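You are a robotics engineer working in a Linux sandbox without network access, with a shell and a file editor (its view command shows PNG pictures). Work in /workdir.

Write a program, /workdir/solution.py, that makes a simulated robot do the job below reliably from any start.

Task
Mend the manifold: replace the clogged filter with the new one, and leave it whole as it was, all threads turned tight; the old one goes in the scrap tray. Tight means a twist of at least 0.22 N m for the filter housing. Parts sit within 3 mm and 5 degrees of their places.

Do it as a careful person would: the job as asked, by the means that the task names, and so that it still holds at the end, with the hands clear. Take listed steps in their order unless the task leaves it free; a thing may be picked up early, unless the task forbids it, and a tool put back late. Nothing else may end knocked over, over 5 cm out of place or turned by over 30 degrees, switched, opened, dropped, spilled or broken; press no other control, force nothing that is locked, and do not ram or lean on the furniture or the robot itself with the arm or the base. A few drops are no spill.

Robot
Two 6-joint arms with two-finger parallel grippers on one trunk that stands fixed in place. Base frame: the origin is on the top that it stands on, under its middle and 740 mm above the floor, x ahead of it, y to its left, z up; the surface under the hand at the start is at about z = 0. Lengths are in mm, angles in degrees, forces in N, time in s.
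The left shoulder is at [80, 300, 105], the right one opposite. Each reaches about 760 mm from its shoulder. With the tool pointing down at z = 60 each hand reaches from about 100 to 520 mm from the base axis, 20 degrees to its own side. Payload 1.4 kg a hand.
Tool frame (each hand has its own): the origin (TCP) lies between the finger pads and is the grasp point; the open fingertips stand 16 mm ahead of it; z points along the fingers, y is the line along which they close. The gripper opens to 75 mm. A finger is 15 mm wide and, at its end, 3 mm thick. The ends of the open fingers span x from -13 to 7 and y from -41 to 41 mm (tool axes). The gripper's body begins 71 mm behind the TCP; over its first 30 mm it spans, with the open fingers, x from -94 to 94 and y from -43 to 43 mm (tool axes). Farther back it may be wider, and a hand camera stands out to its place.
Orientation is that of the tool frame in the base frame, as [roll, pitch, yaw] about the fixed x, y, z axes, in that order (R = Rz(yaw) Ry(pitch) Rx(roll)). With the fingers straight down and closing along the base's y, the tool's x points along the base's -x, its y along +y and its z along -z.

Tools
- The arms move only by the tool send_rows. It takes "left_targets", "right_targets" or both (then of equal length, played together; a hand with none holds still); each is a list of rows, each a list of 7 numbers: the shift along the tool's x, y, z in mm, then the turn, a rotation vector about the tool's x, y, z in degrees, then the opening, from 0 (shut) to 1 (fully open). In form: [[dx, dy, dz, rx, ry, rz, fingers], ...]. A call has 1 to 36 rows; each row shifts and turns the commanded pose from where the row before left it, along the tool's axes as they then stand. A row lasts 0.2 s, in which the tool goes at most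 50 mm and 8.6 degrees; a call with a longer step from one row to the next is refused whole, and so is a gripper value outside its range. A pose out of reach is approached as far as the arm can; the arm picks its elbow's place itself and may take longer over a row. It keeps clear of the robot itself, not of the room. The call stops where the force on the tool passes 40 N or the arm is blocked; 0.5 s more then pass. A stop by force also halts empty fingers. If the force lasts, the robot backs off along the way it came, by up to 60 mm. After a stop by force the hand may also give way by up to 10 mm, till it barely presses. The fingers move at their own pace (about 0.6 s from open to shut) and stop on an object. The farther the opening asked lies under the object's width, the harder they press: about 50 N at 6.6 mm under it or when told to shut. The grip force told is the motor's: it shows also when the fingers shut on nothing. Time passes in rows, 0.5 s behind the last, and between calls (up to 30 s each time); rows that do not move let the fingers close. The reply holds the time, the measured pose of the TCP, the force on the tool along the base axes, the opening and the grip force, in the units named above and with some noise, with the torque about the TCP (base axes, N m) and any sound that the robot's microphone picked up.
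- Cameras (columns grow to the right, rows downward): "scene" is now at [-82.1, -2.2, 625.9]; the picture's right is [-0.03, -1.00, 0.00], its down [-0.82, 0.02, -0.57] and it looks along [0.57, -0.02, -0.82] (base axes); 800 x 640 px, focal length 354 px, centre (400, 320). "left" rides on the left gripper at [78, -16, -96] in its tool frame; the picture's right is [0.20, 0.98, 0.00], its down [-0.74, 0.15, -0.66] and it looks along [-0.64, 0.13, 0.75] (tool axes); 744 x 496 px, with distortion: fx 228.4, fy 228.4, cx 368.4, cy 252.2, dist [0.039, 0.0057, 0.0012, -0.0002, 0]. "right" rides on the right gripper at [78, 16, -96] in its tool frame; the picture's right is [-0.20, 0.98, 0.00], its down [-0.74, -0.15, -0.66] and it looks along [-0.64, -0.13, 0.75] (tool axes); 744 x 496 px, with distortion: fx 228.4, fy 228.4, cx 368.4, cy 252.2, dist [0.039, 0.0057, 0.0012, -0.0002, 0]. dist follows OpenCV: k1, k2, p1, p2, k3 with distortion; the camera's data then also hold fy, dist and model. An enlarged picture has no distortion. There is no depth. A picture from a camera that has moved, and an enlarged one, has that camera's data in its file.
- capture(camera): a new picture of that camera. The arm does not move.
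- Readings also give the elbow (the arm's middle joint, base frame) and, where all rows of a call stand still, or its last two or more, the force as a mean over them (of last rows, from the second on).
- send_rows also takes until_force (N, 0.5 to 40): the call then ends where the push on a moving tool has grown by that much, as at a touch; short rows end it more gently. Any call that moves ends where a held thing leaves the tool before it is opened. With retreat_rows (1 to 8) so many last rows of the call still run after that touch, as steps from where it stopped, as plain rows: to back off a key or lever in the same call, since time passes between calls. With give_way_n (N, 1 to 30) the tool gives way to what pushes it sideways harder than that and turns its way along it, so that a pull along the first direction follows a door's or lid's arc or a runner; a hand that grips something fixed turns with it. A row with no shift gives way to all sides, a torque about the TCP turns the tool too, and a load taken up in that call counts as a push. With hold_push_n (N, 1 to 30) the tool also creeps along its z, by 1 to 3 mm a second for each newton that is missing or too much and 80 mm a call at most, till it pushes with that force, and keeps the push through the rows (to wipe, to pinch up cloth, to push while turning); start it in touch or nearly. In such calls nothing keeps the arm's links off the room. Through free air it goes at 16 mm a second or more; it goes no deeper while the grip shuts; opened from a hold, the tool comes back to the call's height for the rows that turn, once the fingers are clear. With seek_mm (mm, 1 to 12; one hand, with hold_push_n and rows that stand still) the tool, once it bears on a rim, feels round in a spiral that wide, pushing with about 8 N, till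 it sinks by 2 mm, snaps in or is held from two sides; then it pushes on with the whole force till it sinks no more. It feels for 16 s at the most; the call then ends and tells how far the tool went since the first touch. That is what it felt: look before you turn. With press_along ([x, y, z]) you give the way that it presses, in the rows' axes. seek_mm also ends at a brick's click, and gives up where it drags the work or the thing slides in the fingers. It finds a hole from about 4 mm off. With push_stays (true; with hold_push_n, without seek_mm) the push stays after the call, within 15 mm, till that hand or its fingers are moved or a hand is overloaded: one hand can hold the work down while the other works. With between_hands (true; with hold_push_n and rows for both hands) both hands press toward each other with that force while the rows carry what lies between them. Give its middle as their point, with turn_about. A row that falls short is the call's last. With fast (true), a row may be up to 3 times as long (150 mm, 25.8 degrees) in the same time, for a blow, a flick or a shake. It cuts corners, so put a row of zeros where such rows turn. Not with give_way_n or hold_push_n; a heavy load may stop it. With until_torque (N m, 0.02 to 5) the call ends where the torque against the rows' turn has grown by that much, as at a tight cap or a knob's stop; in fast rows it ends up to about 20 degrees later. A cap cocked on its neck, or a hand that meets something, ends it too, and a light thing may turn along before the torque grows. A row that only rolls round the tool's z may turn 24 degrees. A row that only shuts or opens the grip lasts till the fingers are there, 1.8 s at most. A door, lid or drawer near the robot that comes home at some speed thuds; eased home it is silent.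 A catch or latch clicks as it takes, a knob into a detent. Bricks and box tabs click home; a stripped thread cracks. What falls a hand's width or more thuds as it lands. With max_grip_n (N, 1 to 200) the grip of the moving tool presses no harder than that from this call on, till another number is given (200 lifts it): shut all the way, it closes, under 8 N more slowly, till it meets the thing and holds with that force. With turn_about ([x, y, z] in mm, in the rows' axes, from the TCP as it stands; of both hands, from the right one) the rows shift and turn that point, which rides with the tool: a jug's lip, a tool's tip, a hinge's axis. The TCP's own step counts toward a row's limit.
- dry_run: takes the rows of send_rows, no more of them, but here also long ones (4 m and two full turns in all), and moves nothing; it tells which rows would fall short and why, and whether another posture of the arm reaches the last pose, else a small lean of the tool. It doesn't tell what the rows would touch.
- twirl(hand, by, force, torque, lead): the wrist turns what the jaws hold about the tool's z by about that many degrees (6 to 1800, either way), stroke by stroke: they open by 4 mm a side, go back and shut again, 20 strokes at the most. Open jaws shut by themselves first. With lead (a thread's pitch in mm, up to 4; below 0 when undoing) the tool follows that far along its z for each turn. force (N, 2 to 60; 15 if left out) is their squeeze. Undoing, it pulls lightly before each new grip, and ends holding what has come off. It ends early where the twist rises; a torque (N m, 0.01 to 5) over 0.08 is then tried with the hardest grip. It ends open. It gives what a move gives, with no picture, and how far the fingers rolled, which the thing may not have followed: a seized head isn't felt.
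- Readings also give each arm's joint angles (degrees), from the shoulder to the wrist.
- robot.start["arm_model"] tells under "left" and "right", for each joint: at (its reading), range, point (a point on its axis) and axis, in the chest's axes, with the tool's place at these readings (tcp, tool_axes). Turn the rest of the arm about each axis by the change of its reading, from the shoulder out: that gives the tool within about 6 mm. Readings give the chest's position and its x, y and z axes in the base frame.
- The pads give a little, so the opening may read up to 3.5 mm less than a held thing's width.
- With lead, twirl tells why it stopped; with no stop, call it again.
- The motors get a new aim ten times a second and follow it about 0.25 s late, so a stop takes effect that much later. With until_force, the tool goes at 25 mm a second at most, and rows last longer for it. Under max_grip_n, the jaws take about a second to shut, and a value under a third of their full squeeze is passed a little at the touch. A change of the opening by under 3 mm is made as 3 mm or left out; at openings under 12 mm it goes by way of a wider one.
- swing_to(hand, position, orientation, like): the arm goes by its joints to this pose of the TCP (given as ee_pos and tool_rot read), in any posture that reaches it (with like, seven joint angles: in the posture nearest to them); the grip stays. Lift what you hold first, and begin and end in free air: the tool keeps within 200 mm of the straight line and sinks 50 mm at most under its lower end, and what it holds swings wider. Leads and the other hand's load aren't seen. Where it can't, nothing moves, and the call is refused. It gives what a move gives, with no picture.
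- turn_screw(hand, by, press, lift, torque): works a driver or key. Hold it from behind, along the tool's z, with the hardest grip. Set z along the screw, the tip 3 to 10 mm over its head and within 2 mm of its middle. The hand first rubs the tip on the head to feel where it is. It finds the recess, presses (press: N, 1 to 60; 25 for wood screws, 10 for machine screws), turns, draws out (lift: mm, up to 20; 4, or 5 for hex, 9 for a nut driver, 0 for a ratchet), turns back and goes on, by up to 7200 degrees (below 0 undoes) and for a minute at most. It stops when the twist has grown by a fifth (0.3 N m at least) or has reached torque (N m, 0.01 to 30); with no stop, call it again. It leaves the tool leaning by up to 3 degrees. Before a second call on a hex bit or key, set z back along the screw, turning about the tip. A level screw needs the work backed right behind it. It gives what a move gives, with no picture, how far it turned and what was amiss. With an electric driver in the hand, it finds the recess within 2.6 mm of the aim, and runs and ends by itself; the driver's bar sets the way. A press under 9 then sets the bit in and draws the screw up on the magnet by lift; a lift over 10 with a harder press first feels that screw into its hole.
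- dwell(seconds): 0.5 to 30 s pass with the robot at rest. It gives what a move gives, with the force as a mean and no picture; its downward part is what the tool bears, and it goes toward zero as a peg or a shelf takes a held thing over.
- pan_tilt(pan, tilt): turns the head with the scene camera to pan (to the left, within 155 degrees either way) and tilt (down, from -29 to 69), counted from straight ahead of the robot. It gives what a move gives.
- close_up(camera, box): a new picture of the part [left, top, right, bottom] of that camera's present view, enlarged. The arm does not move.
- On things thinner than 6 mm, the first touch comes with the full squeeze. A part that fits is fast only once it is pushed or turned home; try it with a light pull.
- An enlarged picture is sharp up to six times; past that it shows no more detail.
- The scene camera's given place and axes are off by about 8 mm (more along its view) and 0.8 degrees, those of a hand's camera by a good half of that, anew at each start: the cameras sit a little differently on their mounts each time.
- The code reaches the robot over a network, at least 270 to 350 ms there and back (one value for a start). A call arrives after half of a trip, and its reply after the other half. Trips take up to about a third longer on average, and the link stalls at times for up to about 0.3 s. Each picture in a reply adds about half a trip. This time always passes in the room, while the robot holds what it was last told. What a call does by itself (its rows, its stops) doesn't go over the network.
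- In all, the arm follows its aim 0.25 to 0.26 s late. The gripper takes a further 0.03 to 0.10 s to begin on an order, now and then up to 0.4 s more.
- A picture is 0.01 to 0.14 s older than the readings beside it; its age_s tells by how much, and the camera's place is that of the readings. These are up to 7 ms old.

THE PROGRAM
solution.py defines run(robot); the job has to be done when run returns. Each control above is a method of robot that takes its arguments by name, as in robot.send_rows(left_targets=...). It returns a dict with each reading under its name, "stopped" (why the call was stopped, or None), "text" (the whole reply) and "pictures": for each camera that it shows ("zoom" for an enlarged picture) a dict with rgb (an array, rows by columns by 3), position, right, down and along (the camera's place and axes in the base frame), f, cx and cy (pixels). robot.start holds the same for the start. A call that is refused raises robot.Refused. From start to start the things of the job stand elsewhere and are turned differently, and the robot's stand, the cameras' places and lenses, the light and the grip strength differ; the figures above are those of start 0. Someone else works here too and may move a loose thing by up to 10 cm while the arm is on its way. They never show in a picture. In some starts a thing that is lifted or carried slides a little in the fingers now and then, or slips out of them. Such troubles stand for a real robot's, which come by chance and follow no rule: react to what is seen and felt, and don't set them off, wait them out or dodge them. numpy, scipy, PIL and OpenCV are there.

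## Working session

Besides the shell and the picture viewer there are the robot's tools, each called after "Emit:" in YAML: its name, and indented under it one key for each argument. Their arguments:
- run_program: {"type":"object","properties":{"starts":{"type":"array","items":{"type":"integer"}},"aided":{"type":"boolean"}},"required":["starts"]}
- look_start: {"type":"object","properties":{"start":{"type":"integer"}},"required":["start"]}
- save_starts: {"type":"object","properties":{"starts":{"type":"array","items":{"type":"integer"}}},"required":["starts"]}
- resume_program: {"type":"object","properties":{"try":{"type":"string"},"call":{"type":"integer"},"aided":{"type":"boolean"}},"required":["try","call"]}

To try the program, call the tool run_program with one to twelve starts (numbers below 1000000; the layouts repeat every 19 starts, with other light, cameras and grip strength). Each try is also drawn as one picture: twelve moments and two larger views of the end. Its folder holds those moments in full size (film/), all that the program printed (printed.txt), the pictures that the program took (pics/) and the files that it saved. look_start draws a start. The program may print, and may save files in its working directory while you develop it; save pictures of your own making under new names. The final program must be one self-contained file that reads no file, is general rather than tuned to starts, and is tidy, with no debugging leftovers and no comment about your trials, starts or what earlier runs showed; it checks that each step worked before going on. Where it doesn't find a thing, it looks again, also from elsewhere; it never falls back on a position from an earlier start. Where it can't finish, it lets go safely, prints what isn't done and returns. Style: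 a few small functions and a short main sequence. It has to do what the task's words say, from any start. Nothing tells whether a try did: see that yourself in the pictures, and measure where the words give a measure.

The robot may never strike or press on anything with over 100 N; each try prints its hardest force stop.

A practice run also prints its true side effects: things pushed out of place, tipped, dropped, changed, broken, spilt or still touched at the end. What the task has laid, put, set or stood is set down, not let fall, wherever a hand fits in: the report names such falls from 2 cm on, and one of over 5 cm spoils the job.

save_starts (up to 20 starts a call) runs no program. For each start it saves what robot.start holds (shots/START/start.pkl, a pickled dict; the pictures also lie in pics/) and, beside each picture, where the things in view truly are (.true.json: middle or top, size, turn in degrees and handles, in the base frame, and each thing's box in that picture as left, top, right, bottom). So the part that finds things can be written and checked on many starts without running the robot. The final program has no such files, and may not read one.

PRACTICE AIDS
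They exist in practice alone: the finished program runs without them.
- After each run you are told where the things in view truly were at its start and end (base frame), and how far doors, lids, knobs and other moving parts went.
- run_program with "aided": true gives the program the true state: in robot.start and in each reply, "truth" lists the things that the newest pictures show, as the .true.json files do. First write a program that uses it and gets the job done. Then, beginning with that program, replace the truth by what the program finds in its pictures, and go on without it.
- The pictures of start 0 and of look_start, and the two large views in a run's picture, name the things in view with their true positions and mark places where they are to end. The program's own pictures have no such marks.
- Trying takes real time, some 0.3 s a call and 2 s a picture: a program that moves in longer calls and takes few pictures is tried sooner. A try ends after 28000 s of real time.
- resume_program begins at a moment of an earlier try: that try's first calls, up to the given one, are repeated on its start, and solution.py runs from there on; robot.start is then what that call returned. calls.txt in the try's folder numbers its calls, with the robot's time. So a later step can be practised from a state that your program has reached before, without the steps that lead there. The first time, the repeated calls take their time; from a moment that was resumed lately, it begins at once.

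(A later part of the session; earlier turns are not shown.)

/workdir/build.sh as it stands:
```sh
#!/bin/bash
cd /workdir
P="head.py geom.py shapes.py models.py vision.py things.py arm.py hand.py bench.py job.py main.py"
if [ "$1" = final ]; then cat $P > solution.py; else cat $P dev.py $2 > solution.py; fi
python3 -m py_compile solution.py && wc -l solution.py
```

```bash
cd /workdir && cat job.py main.py dev.py
```

```text
# ---------------------------------------------------------------- planning grips

STROKE = 90


def ease(hand, poses, width, solids):
    """Above 0 if the tool can take these poses, clear of the table and of solids; the larger the better."""
    y = width / 2
    hull = [(x, k * side, z) for k in (-1, 1) for xs, side, z in (
        ((-7, 4), y + 3, 16), ((-18, 12), y + 8, -10), ((-30, 0, 30), y + 15, -35), ((-42, 0, 42), y + 25, -58),
        ((-42, 60, 94), 35, -80), ((-42, 94), 35, -115), ((-45, 45), 45, -160), ((-45, 45), 45, -210)) for x in xs]
    points, T = np.concatenate([apply(T, hull) for T in poses]), poses[0]
    room = min([30] + [(points @ normals.T + offsets).max(1).min() for normals, offsets in solids])
    if room < 3 or points[:, 2].min() < 1 or hand.margin(T) < 2:
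        return 0
    joints = min(30, *(hand.margin(T) for T in poses))
    plain = tool(heading(T[:3, 3] - hand.base), 30)
    odd = 0.02 * norm(rotvec(T @ inv(plain))) + 0.1 * max(points[:, 0].max() - max(T[0, 3] + 60, 340), 0)
    return (joints > 2) * max(min(room, 2 * joints) + 0.05 * (room + joints) - odd, 0.1)


def grips(bench, hand, part):
    """Tool poses that can take a part where it rests, each with its ease."""
    mounted, axis = part in bench.manifold.stack, part.pose[:3, 2]
    ways = [(azimuth, 30) for azimuth in range(0, 360, 10)] if abs(axis[2]) > 0.7 else [
        (heading(axis) + end, tilt) for end in (0, 180) for tilt in (30, 15, 0)]
    at = apply(part.pose, (part.hold if axis[2] > -0.7 else min(part.hold, 32)) * UP)
    floor = corners(placed(part.model, part.pose))[:, 2].min()
    solids = [faces(points) for points, _ in (
        bench.solids(bench.manifold) + placed(BODY, bench.manifold.pose) if mounted else bench.solids(part))]
    for way in ways:
        G = pose(at) @ tool(*way) @ pose((2, 0, -part.bite))
        G = nudged(G, max(0, floor + 3.5 - apply(G, [(-7, 0, 16), (4, 0, 16)])[:, 2].min()) * UP)
        poses = [G, nudged(G, (part.stops[0] - part.seat + 15 if mounted else 60) * UP)]
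        if mounted and part is bench.housing:
            poses += [nudged(G, 30 * UP, k * STROKE / 2 * UP) for k in (-1, 1)]
        yield ease(hand, poses, part.width + 26, solids), hand, G


def stances(hand, part, grip, spot, leans, rise, solids):
    """Poses at spot, leaning by one of leans, that a hand can give a part with this grip, each with its ease.

    For a part that lies on the table it counts most that its top points to the arm, so that it can be stood up.
    """
    solids = [faces(points) for points, _ in solids]
    inward = (hand.base - spot) / norm(hand.base - spot)
    for lean in leans:
        for azimuth in range(0, 360, 8):
            T = part.rest_at(spot, pose(turn=azimuth * UP) @ pose(turn=(0, lean, 0)))
            G = T @ inv(grip)
            score = ease(hand, [G, nudged(G, rise * UP)], part.width + 16, solids)
            yield score + (score > 6 and lean == 90) * 100 * (1 + T[:3, 2] @ inward), T


def plan(bench, part, goal):
    """A hand, its pose on the part and the part's end pose, for a goal that gives each hand's stances; or None."""
    holding = [(1, hand, None) for hand in bench.hands if hand.held is part]
    if part in bench.manifold.stack:
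        part.pose = bench.manifold.seat(part)
    ways = holding or sorted((way for hand in bench.hands for way in grips(bench, hand, part)), key=first, reverse=True)
    tried = []
    for score, hand, G in ways:
        grip = hand.grip if G is None else squared(inv(G) @ part.pose)
        if score > 0 and not any(hand is other and norm(grip - like) < 1 for other, like in tried):
            tried.append((hand, grip))
            score, T = max(stances(hand, part, grip, *goal(hand)), key=first)
            if score > 0:
                return hand, G, T


# ---------------------------------------------------------------- taking and leaving parts


def close_in(bench, hand, part, G):
    """Brings the open fingers round a part by sight, to the pose G that was planned for it. Gives the pose reached."""
    mounted = part in bench.manifold.stack
    thing = bench.manifold if mounted else part
    relative, T = inv(thing.pose) @ G, nudged(thing.pose, hand.offset * mounted)
    over = corners(placed(part.model, part.pose))[:, 2].max() + 48 - G[2, 3]
    bench.go_over(hand, hand.highest(T @ relative, over))
    hand.open(part.width + 30)
    for rise, doubt in ((over - 26, 35), (0, 12), (0, 6)):
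        T = hand.see(thing, T, doubt)
        hand.reach(nudged(T @ relative, rise * UP), within=1.2 + doubt // 10)
    if mounted:
        hand.offset = apply(T, 130 * UP) - apply(thing.pose, 130 * UP)
    hand.grip = squared(inv(hand.pose) @ T @ inv(thing.pose) @ part.pose)
    return T @ relative


def filter_came_along(hand):
    """Whether the stem of the held stopper is still hidden."""
    stem, head = placed(PLUG, hand.pose @ hand.grip)
    return fit(hand.view(stem[0], 15), [stem], [np.eye(4)], 2, covers=cover([head]))[0] < SURE / 2


def take(bench, hand, part, G):
    """Grips a part and lifts it straight up, till it is clear of the manifold if it sat on it."""
    G, mounted = close_in(bench, hand, part, G), part in bench.manifold.stack
    height = part.stops[0] - part.seat if mounted else 35
    if mounted and part is bench.housing:
        unscrew(hand, part, G)
    else:
        hand.shut_on(part)
    bench.manifold.lose(part)
    part.askew = False
    for share in (0.5, 1) if height > 40 else (1,):
        hand.reach(nudged(G, share * height * UP), within=5, pace=12)
    hand.see_held()
    if mounted and part is bench.stopper and filter_came_along(hand):
        hand.lower(2 * height)
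        hand.open(part.width + 30)
        raise Mishap("the filter came up with the stopper")


def set_down(bench, hand, T, into=None):
    """Sets the held part down by touch at the pose T, on the table or into a thing, and lets go."""
    part = hand.held
    bench.go_over(hand, nudged(T @ inv(hand.grip), (80 if into else 50) * UP))
    if into:
        T = hand.see(into, into.pose, 35) @ inv(into.pose) @ T
    with suppress(Mishap):
        hand.see_held()
    hand.reach(nudged(T @ inv(hand.grip), 26 * UP), within=4)
    if not hand.lower(60):
        raise Mishap(f"nothing bore the {part.name} where it was to be set down")
    part.pose = hand.pose @ hand.grip
    hand.open(part.width + 24)
    hand.rise(45)


def sight(bench, hand, M, doubt):
    """The manifold's pose and the held part's pose on it, from one picture."""
    points = np.r_[apply(M, corners(POST + BODY[1:2])), apply(hand.pose @ hand.grip, corners(hand.held.model))]
    view = hand.view(points, doubt + 5)
    hand.see_held(view, placed(cover(bench.manifold.model), M) if doubt < 10 else ())
    M = hand.see(bench.manifold, M, doubt, view)
    return M, inv(M) @ hand.pose @ hand.grip


def line_up(bench, hand, M, P):
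    """Brings the held part by sight to the pose P on the manifold's axis. Gives the manifold's pose as seen."""
    for _ in range(5):
        hand.reach(M @ P @ inv(hand.grip), within=1)
        M, now = sight(bench, hand, M, 5)
        if norm(now[:2, 3]) < 1.2 and abs(now[2, 3] - P[2, 3]) < 3 and norm(now[:2, 2]) < 0.03:
            break
    return M


def seated(part, P, slack=3.):
    return norm(P[:2, 3]) < slack and abs(P[2, 3] - part.seat) < slack + 1 and P[2, 2] > np.cos(np.radians(2 * slack))


def insert(bench, hand, M, spin):
    """Lowers the held part onto its seat. Gives the manifold's pose as seen."""
    part = hand.held
    for _ in range(4):
        for height, below in zip(part.stops, (*part.stops[1:], part.seat - 15)):
            M = line_up(bench, hand, M, pose(height * UP) @ spin)
            if hand.lower(height - below - 3):
                break
        M, now = sight(bench, hand, M, 5)
        if seated(part, now, 4):
            return M
        hand.rise(part.stops[0] - now[2, 3])
    raise Mishap(f"the {part.name} does not go onto its seat")


def check_seat(bench, hand, part, M):
    """Looks whether a part that was let go sits as it should, and counts it to the manifold."""
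    manifold, P = bench.manifold, M @ pose(part.seat * UP)
    manifold.lose(part)
    part.askew = True
    view = hand.view(np.r_[apply(M, corners(BODY[1:2])), apply(P, corners(part.model))], 15)
    P = hand.see(part, P, 6, view, placed(cover(manifold.model), M))
    M = hand.see(manifold, M, 6, view, placed(cover(part.model), P))
    if not seated(part, inv(M) @ P):
        raise Mishap(f"the {part.name} sits askew")
    part.askew = False
    manifold.carry(manifold.stack + [part])


# ---------------------------------------------------------------- the thread


def regrip(hand, housing, G, way):
    """Grips the housing for a stroke, to undo it (way 1) or do it up (-1). G is the grip, less the housing's height."""
    start = nudged(G, housing.seat * UP, -way * STROKE / 2 * UP)
    hand.open()
    hand.move(start)
    hand.reach(start, within=5)
    hand.shut_on(housing)
    housing.screw(housing.slack + way * PITCH * STROKE / 360)


def unscrew(hand, housing, G):
    """Undoes the housing. The last strokes pull lightly, so that it rises once it is free."""
    G = nudged(G, -housing.seat * UP)
    while housing.slack < 2 * THREAD:
        regrip(hand, housing, G, 1)
        height, pull = hand.pose[2, 3], 22 * (housing.slack > 0.8 * THREAD)
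        if pull:
            hand.rise(pull)
        hand.move(nudged(hand.aim, turn=STROKE * UP))
        if pull and hand.pose[2, 3] > height + 6:
            housing.screw(THREAD)
            return hand.rise(12)
        if pull:
            hand.rise(-pull)
    raise Stuck("the housing does not come off")


def screw_on(hand, housing, G):
    """Does the housing up in whole strokes till it is snug, then in small steps till it is tight."""
    G, snug = nudged(G, -housing.seat * UP), False
    while housing.slack > -THREAD / 2:
        regrip(hand, housing, G, -1)
        end = nudged(hand.aim, turn=-STROKE * UP)
        if not snug and hand.move(end, until_torque=0.22) and hand.twist < 0.25:
            continue
        while rotvec(hand.aim @ inv(end))[2] > 2:
            hand.move(nudged(hand.aim, turn=-3 * UP))
            if hand.twist > 0.55:
                hand.move(nudged(hand.aim, turn=3 * UP))
                return housing.screw(0, tight=True)
        snug = hand.twist > 0.2
    raise Stuck("the housing does not get tight")


# ---------------------------------------------------------------- the job


def fetch(bench, part, goal):
    """Takes a part so that it can go to a goal: gives the hand and the part's pose there, or None if no grip fits."""
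    found = plan(bench, part, goal)
    if found:
        hand, G, T = found
        if not hand.held:
            take(bench, hand, part, G)
        return hand, T


def set_aside(bench, part, leans=(0, 90)):
    """Puts a part on a free place of the table: upright if the grip allows it, else lying."""
    for lean in leans:
        found = fetch(bench, part, lambda hand: (bench.free_spot(part, hand), (lean,), 50, bench.solids(part)))
        if found:
            return set_down(bench, *found)
    raise Stuck(f"the {part.name} cannot be taken from where it is")


def scrap(bench, part):
    floor = bench.tray.pose[:3, 3] + 4 * UP
    found = fetch(bench, part, lambda hand: (floor, (70, -70, 89), 80, bench.solids(part, bench.tray)))
    if not found:
        return set_aside(bench, part)
    set_down(bench, *found, into=bench.tray)


def put_on(bench, part):
    manifold, rise = bench.manifold, part.stops[0] - part.seat
    solids = bench.solids(part, manifold) + placed(BODY, manifold.pose)
    found = fetch(bench, part, lambda hand: (manifold.seat(part)[:3, 3], (0,), rise + 15, solids))
    if not found:
        return set_aside(bench, part, leans=(90, 0))
    hand, T = found
    bench.go_over(hand, hand.highest(nudged(T @ inv(hand.grip), hand.offset + rise * UP), 25))
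    M, _ = sight(bench, hand, nudged(manifold.pose, hand.offset), 35)
    M = insert(bench, hand, M, pose(turn=rotvec(inv(manifold.pose) @ T)))
    hand.open(part.width + 30)
    check_seat(bench, hand, part, M)


def tighten(bench, housing):
    housing.pose = bench.manifold.seat(housing)
    score, hand, G = max((way for hand in bench.hands for way in grips(bench, hand, housing)), key=first)
    if not score:
        raise Stuck("the housing is out of reach")
    planned, G = G, close_in(bench, hand, housing, G)
    screw_on(hand, housing, G)
    hand.open()
    check_seat(bench, hand, housing, G @ inv(planned) @ bench.manifold.pose)


def next_step(bench):
    """What is to be done next and with which part, or None."""
    stack, whole = bench.manifold.stack, [bench.new, bench.stopper, bench.housing]
    for hand in bench.hands:
        if hand.held:
            return set_aside, hand.held
    if stack and (bench.old in stack[:-1] or stack[-1].askew):
        return set_aside, stack[-1]
    if not bench.scrapped:
        return scrap, bench.old
    if stack != whole:
        return put_on, whole[len(stack)]
    return None if bench.housing.tight else (tighten, bench.housing)


def mend(bench):
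    for _ in range(25):
        part = bench.unsure
        try:
            bench.survey()
            todo = next_step(bench)
            if not todo:
                return
            step, part = todo
            step(bench, part)
        except Mishap as why:
            print(f"Looking again: {why}.")
            bench.unsure = part
    raise Stuck("too much went wrong")


def run(robot):
    bench = Bench(robot)
    try:
        bench.get_ready()
        mend(bench)
        print("The manifold is mended.")
    except (Stuck, Mishap, robot.Refused) as why:
        print(f"Not done: {why}.")


# ================================================================ development wrapper (not in the final file)
import pickle as _pk, traceback as _tb, inspect as _in, time as _tm
np.set_printoptions(precision=1, suppress=True, linewidth=220)
_F = open('log.txt', 'w'); _N = [0, 0.]; _TR = {}; _FITS = []; _RESUME = None; _LAST = ['']
def LOG(*a): print(f'[{_N[0]:3d} {_N[1]:5.1f}]', *a, file=_F, flush=True)
def _who():
    f, out = _in.currentframe(), []
    while f:
        n = f.f_code.co_name
        if f.f_code.co_filename == LOG.__code__.co_filename and not n.startswith(('_', '<')) and n not in ('run', 'mend', 'finish', 'follow', 'move', 'call', 'fit', 'fetch', 'rise'): out.append(n)
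        f = f.f_back
    return '/'.join(out[::-1][-3:])
class _Robot:
    def __init__(s, r): s.r, s.start, s.Refused = r, _RESUME['start'] if _RESUME else r.start, r.Refused
    def __getattr__(s, name):
        def call(**kw):
            _N[0] += 1
            r = getattr(s.r, name)(**kw); _N[1] = r.get('time', _N[1])
            if 'truth' in r and r['pictures']:
                _TR.update({x['name']: x for x in r['truth']})
                t = ' '.join(f"{k.split()[0][:3]}{k.split()[1][:3]}{[int(c) for c in x['centre']]}y{x['yaw']:.0f}t{x.get('tilt', 0)}" for k, x in _TR.items() if 'centre' in x and 'leaf' not in k and 'board' not in k).replace(', ', ',').split()
                if set(t) - set(_LAST): LOG('   T', *[x for x in t if x not in _LAST]); _LAST[:] = t
            return r
        return call
_finish = Hand.finish
def _fin(s, r):
    s.read(r); known = ('left_', 'right_', 'time', 'chest', 'head', 'right joints', 'left joints'); aim = s.aim
    extra = [l for l in r['text'].split('\n') if l and not l.startswith(known)]
    LOG(_who(), s.side[0], s.pose[:3, 3], 'e', (s.pose - aim)[:3, 3], rotvec(s.pose @ inv(aim)), 'F', np.array(r[s.side + '_force']), 'Mz', s.twist, 'w', s.width, r[s.side + '_finger_force'], extra or '')
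    return _finish(s, r)
Hand.finish = _fin
_fit = fit; _D = [0]
def fit(view, model, guesses, doubt, lean=5., covers=()):
    _D[0] += 1
    try: q, T = _fit(view, model, guesses, doubt, lean, covers)
    finally: _D[0] -= 1
    if _D[0] == 0:
        c = middle(model); c = np.array([0, 0, 130.]) if len(model) > 9 else c
        name = {1: 'tray', 2: 'sto/hou', 4: 'fing', 5: 'filter'}.get(len(model), 'mani')
        LOG('   fit', _who(), name, f'q={q:.2f} d={doubt}', apply(T, c), 'moved', apply(T, c) - apply(guesses[0], c), 'axis', T[:3, 2] * 57.3)
        if not _FITS or _FITS[-1][0] != _N[0]: cv2.imwrite(f'v{_N[0]:03d}.jpg', view.rgb.astype(np.uint8)[..., ::-1].copy(), [cv2.IMWRITE_JPEG_QUALITY, 96])
        _FITS.append((_N[0], _who(), {k: v for k, v in vars(view).items() if k not in ('rgb', 'smooth')}, model, guesses, doubt, lean, list(covers), q, T))
    return q, T
_seated = seated
def seated(part, P, *a): ok = _seated(part, P, *a); LOG('   seated', part.name, ok, P[:3, 3] - part.seat * UP, P[:2, 2] * 57.3); return ok
_plan = plan
def plan(bench, part, goal):
    t = _tm.process_time(); r = _plan(bench, part, goal)
    d = lambda h, G: f'{G[:3, 3]} z{G[:3, 2] * 57.3} x{G[:3, 0] * 57.3} m{h.margin(G):.0f}'
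    LOG('   plan', part.name, f'{_tm.process_time() - t:.1f}s', r and (r[0].side, r[1] is not None and d(r[0], r[1]), r[1] is not None and d(r[0], r[2] @ inv(squared(inv(r[1]) @ part.pose)))))
    return r
_THINGS = ('housing', 'stopper', 'old', 'new', 'manifold', 'tray')
_survey = Bench.survey
def _sv(b):
    nm = lambda x: next((k for k in _THINGS if getattr(b, k) is x), None)
    st = {k: v for k, v in b.robot.start.items() if k not in ('truth', 'pictures', 'text')}
    st['pictures'] = {c: {**p, 'rgb': np.zeros(p['rgb'].shape, np.uint8)} for c, p in b.robot.start['pictures'].items() if c != 'scene'}
    import zlib
    S = dict(start=st, n=_N[0], unsure=nm(b.unsure), scrapped=b.scrapped, stack=[nm(p) for p in b.manifold.stack], held=[nm(h.held) for h in b.hands],
             things={k: {a: v for a, v in vars(getattr(b, k)).items() if a in ('pose', 'askew', 'slack', 'tight') or (a == 'seat' and k == 'housing')} for k in _THINGS},
             hands=[{a: getattr(h, a) for a in ('aim', 'pose', 'opening', 'grip', 'lens_shift', 'lens_quality', 'offset', 'width')} for h in b.hands])
    open(f'state{_N[0]:03d}.z', 'wb').write(zlib.compress(_pk.dumps(S))); LOG('== survey', S['stack'], 'unsure', S['unsure'], 'held', S['held'])
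    _survey(b)
Bench.survey = _sv
_ready = Bench.get_ready
def _rd(b):
    S = _RESUME
    if not S: return _ready(b)
    g = lambda k: k and getattr(b, k)
    for k, d in S['things'].items(): vars(g(k)).update(d)
    for h, d, k in zip(b.hands, S['hands'], S['held']): vars(h).update(d); h.held = g(k)
    b.manifold.carry([g(k) for k in S['stack']]); b.unsure, b.scrapped = g(S['unsure']), S['scrapped']; _N[0] = S['n']
Bench.get_ready = _rd
_print = print
def print(*a, **k):
    if 'file' not in k: LOG('!!', *a)
    _print(*a, **k)
_run = run
def run(robot):
    try: _run(_Robot(robot))
    except Exception as e: LOG(_tb.format_exc()); print('EXC', repr(e), 'at call', _N)
    finally: _pk.dump(_FITS, open('fits.pkl', 'wb'))
```

```bash
cd /workdir && cat lg.sh res.sh ov.py off.py && ./build.sh dev
```

```text
#!/bin/bash
# lg.sh RUN START from to  : compact log
f=$(ls -d /workdir/runs/$(printf %03d $1)_start$2)/log.txt
awk -v a=${3:-0} -v b=${4:-99999} '{ if (match($0,/^\[ *[0-9]+/)) {n=substr($0,2,RLENGTH-1)+0} if (n>=a && n<=b) print }' $f | sed -E 's/  +/ /g; s/\[ /[/g; s/ \]/]/g' | cut -c1-${W:-200}
#!/bin/bash
# res.sh RUN START CALL [extra.py]: dev build that resumes from a saved survey state
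cd /workdir; f=runs/$(printf %03d $1)_start$2/state$(printf %03d $3).z
python3 -c "
import base64;print('import base64, zlib; _RESUME = _pk.loads(zlib.decompress(base64.b64decode(%r)))' % base64.b64encode(open('$f','rb').read()))" > tmp/res.py
[ -n "$4" ] && cat $4 >> tmp/res.py
./build.sh dev tmp/res.py
# usage: ov.py RUN cols scale call...   overlays of the fits made on those calls' pictures
import sys
from off import *
def fits(run):
    d=glob.glob(f'/workdir/runs/{int(run.split("_")[0]):03d}_start{run.split("_")[1] if "_" in run else "*"}')[0]; out=[]
    for n,who,vv,model,guesses,doubt,lean,covers,q,T in pickle.load(open(d+'/fits.pkl','rb')):
        v=View.__new__(View); v.__dict__.update(vv); v.smooth={}; v.file=f'{d}/v{n:03d}.jpg'
        out.append(dict(n=n,who=who,v=v,model=model,guesses=guesses,doubt=doubt,lean=lean,covers=covers,q=q,T=T))
    return out
def pic(f): f['v'].rgb=cv2.imread(f['v'].file)[...,::-1].astype(np.float32); return f['v']
if __name__=='__main__':
    F=fits(sys.argv[1]); ims=[]
    for n in [int(a) for a in sys.argv[4:]] or sorted({f['n'] for f in F}):
        im=None; txt=f'{n}'
        for f in F:
            if f['n']==n: im=draw(pic(f),placed(f['model'],f['T'])+f['covers'],im,sp=7); txt+=f" {f['who'].split('/')[-2:][0]} {f['q']:.2f}"
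        if im is not None: im=cv2.resize(im,(744,744*im.shape[0]//im.shape[1]))[:520].copy(); cv2.putText(im,txt,(5,28),0,.9,(255,255,0),2); ims.append(im)
    sheet(ims,int(sys.argv[2]),s=float(sys.argv[3]))
# offline helpers
import pickle,json,glob,os
for f in ('head','geom','shapes','models','vision','things','arm','hand','bench','job'):
    if os.path.exists(f'/workdir/{f}.py'): exec(open(f'/workdir/{f}.py').read())
np.set_printoptions(precision=2,suppress=True,linewidth=200)
from PIL import Image
def load(f):
    d=json.load(open(f.replace('.png','.json')))
    d={k:(np.array(v) if isinstance(v,list) else v) for k,v in d.items()}; d['rgb']=np.array(Image.open(f).convert('RGB')); return d
def draw(view,solids,img=None,col=(0,255,0),k=1,sp=5):
    img=cv2.resize(view.rgb.astype(np.uint8),None,fx=k,fy=k,interpolation=cv2.INTER_CUBIC) if img is None else img
    s,n,t=outline(view,solids,sp)
    for u in view.project(s): cv2.circle(img,tuple(int(round(c*16)) for c in (u+.5)*k-.5),12,col,-1,cv2.LINE_AA,4)
    return img
def sheet(ims,c,name='/workdir/tmp/a.jpg',s=1):
    ims=[cv2.resize(i,None,fx=s,fy=s,interpolation=cv2.INTER_AREA) for i in ims]
    w=max(i.shape[1] for i in ims);h=max(i.shape[0] for i in ims)
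    W=np.zeros((h*((len(ims)+c-1)//c),w*c,3),np.uint8)
    for k,i in enumerate(ims): W[(k//c)*h:(k//c)*h+i.shape[0],(k%c)*w:(k%c)*w+i.shape[1]]=i
    Image.fromarray(W).save(name,quality=90)
def toolpose(p,R):
    T=np.eye(4);T[:3,:3]=R;T[:3,3]=p;return T
def tilt(T): return np.degrees(np.arccos(np.clip(T[2,2],-1,1)))
def tune(make,p0,sig,items,rounds=5,reach=4,lean=5):
    """fit shape parameters; items = [view, T, covers, kwargs]"""
    p=np.array(p0,float)
    for rd in range(rounds):
        Js=[];rs=[]
        for it in items:
            v=it[0]; q,it[1]=fit(v,make(p,**it[3]),[it[1]],doubt=4,lean=lean,covers=it[2]); T=it[1]
            sol=placed(make(p,**it[3]),T)
            sp,n,t=outline(v,sol+list(it[2]),4)
            tg,off,w=edges(v,sp,n,t,reach); w=w/np.sqrt(1+(off/1.5)**2)
            # which solid a spot belongs to, through support functions
            def sup(sol): 
                return np.stack([(v.project(P)@n.T).max(0) for P,_ in sol],1)
            S0=sup(sol); own=np.abs(S0-(v.project(sp)*n).sum(1)[:,None]).argmin(1); ix=np.arange(len(sp))
            J=[]
            for i in range(len(p)):
                d=p.copy(); d[i]+=.2
                s2=placed(make(d,**it[3]),T)
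                col=np.zeros(len(sp))
                for j,((P0,_),(P1,_)) in enumerate(zip(sol,s2)):
                    mk=own==j
                    if not mk.any() or np.allclose(P0,P1): continue
                    U0,U1=v.project(P0),v.project(P1); h=U0@n[mk].T; near=h>h.max(0)-.05
                    D=np.linalg.norm(P0[:,None]-sp[mk][None],axis=2); W=near/(D+1e-3); W/=W.sum(0)
                    col[mk]=(W*((U1-U0)@n[mk].T)).sum(0)/.2
                J.append(col)
            Jp=np.stack([((v.project(apply(nudged(np.eye(4),e[:3],e[3:],T[:3,3]),sp))-v.project(sp))*n).sum(1)/.1 for e in np.eye(6)*.1],1)*w[:,None]
            J=np.array(J).T*w[:,None]; r=off*w
            Q=np.linalg.solve(Jp.T@Jp+np.diag([1e-2]*3+[4/lean**2]*3),Jp.T)
            Js.append(J-Jp@(Q@J)); rs.append(r-Jp@(Q@r))
        J=np.vstack(Js);r=np.concatenate(rs); L=np.diag(3/np.array(sig,float))**2
        p+=np.linalg.solve(J.T@J+L,J.T@r-L@(p-p0))
        print(rd,p,'rms',r.std().round(3))
    return p
1108 solution.py
```

Emit:
run_program:
  starts: [13,0]
  aided: true

```text
start 13: the program ran to its end; ended at 803 s after 515 calls; force stops 0; side effects: none; picture: runs/023_start13/film.png
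truly, at the start (base frame, mm): sprayer manifold middle [327.0, -41.0, 61.0], turned -66.0 degrees; new filter middle [362.0, -258.0, 44.0], turned -49.0 degrees; filter housing middle [327.0, -41.0, 104.0], turned -66.0 degrees; scrap tray inside top [340.0, 256.0, 4.0], turned -79.0 degrees; scrap tray middle [340.0, 256.0, 15.0], turned -79.0 degrees; sprayer parts board middle [325.0, -274.0, 12.0], turned -101.0 degrees; sprayer leaflet middle [590.0, 45.0, 133.0], turned -88.0 degrees
truly, at the end (base frame, mm): sprayer manifold middle [314.0, -57.0, 61.0], turned -43.0 degrees; filter housing middle [314.0, -57.0, 104.0], turned 19.0 degrees; clogged filter middle [334.0, 259.0, 17.0], turned -159.0 degrees; scrap tray inside top [334.0, 261.0, 4.0], turned -80.0 degrees; sprayer parts board middle [325.0, -274.0, 12.0], turned -101.0 degrees; scrap tray middle [334.0, 261.0, 15.0], turned -80.0 degrees
The manifold is mended.

start 0: the program ran to its end; ended at 466 s after 254 calls; force stops 0; side effects: none; picture: runs/023_start0/film.png
truly, at the start (base frame, mm): sprayer manifold middle [260.0, -93.0, 61.0], turned -114.0 degrees; new filter middle [286.0, -231.0, 44.0], turned -134.0 degrees; filter housing middle [260.0, -93.0, 104.0], turned -114.0 degrees; scrap tray inside top [282.0, 189.0, 4.0], turned -62.0 degrees; sprayer leaflet middle [503.0, -183.0, 133.0], turned -88.0 degrees; sprayer parts board middle [262.0, -326.0, 12.0], turned -80.0 degrees; scrap tray middle [282.0, 189.0, 15.0], turned -62.0 degrees
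truly, at the end (base frame, mm): sprayer manifold middle [228.0, -515.0, 61.0], turned 106.0 degrees; new filter middle [167.0, -97.0, 13.0], turned -14.0 degrees; filter housing middle [228.0, -515.0, 109.0], turned -160.0 degrees; scrap tray inside top [282.0, 189.0, 4.0], turned -62.0 degrees; scrap tray middle [282.0, 189.0, 15.0], turned -62.0 degrees; sprayer parts board middle [277.0, -260.0, 12.0], turned -59.0 degrees; sprayer leaflet middle [504.0, -183.0, 133.0], turned -88.0 degrees
Looking again: the housing is not where it was.
Looking again: the housing slipped out of the fingers.
Not done: the manifold is not to be seen.
```

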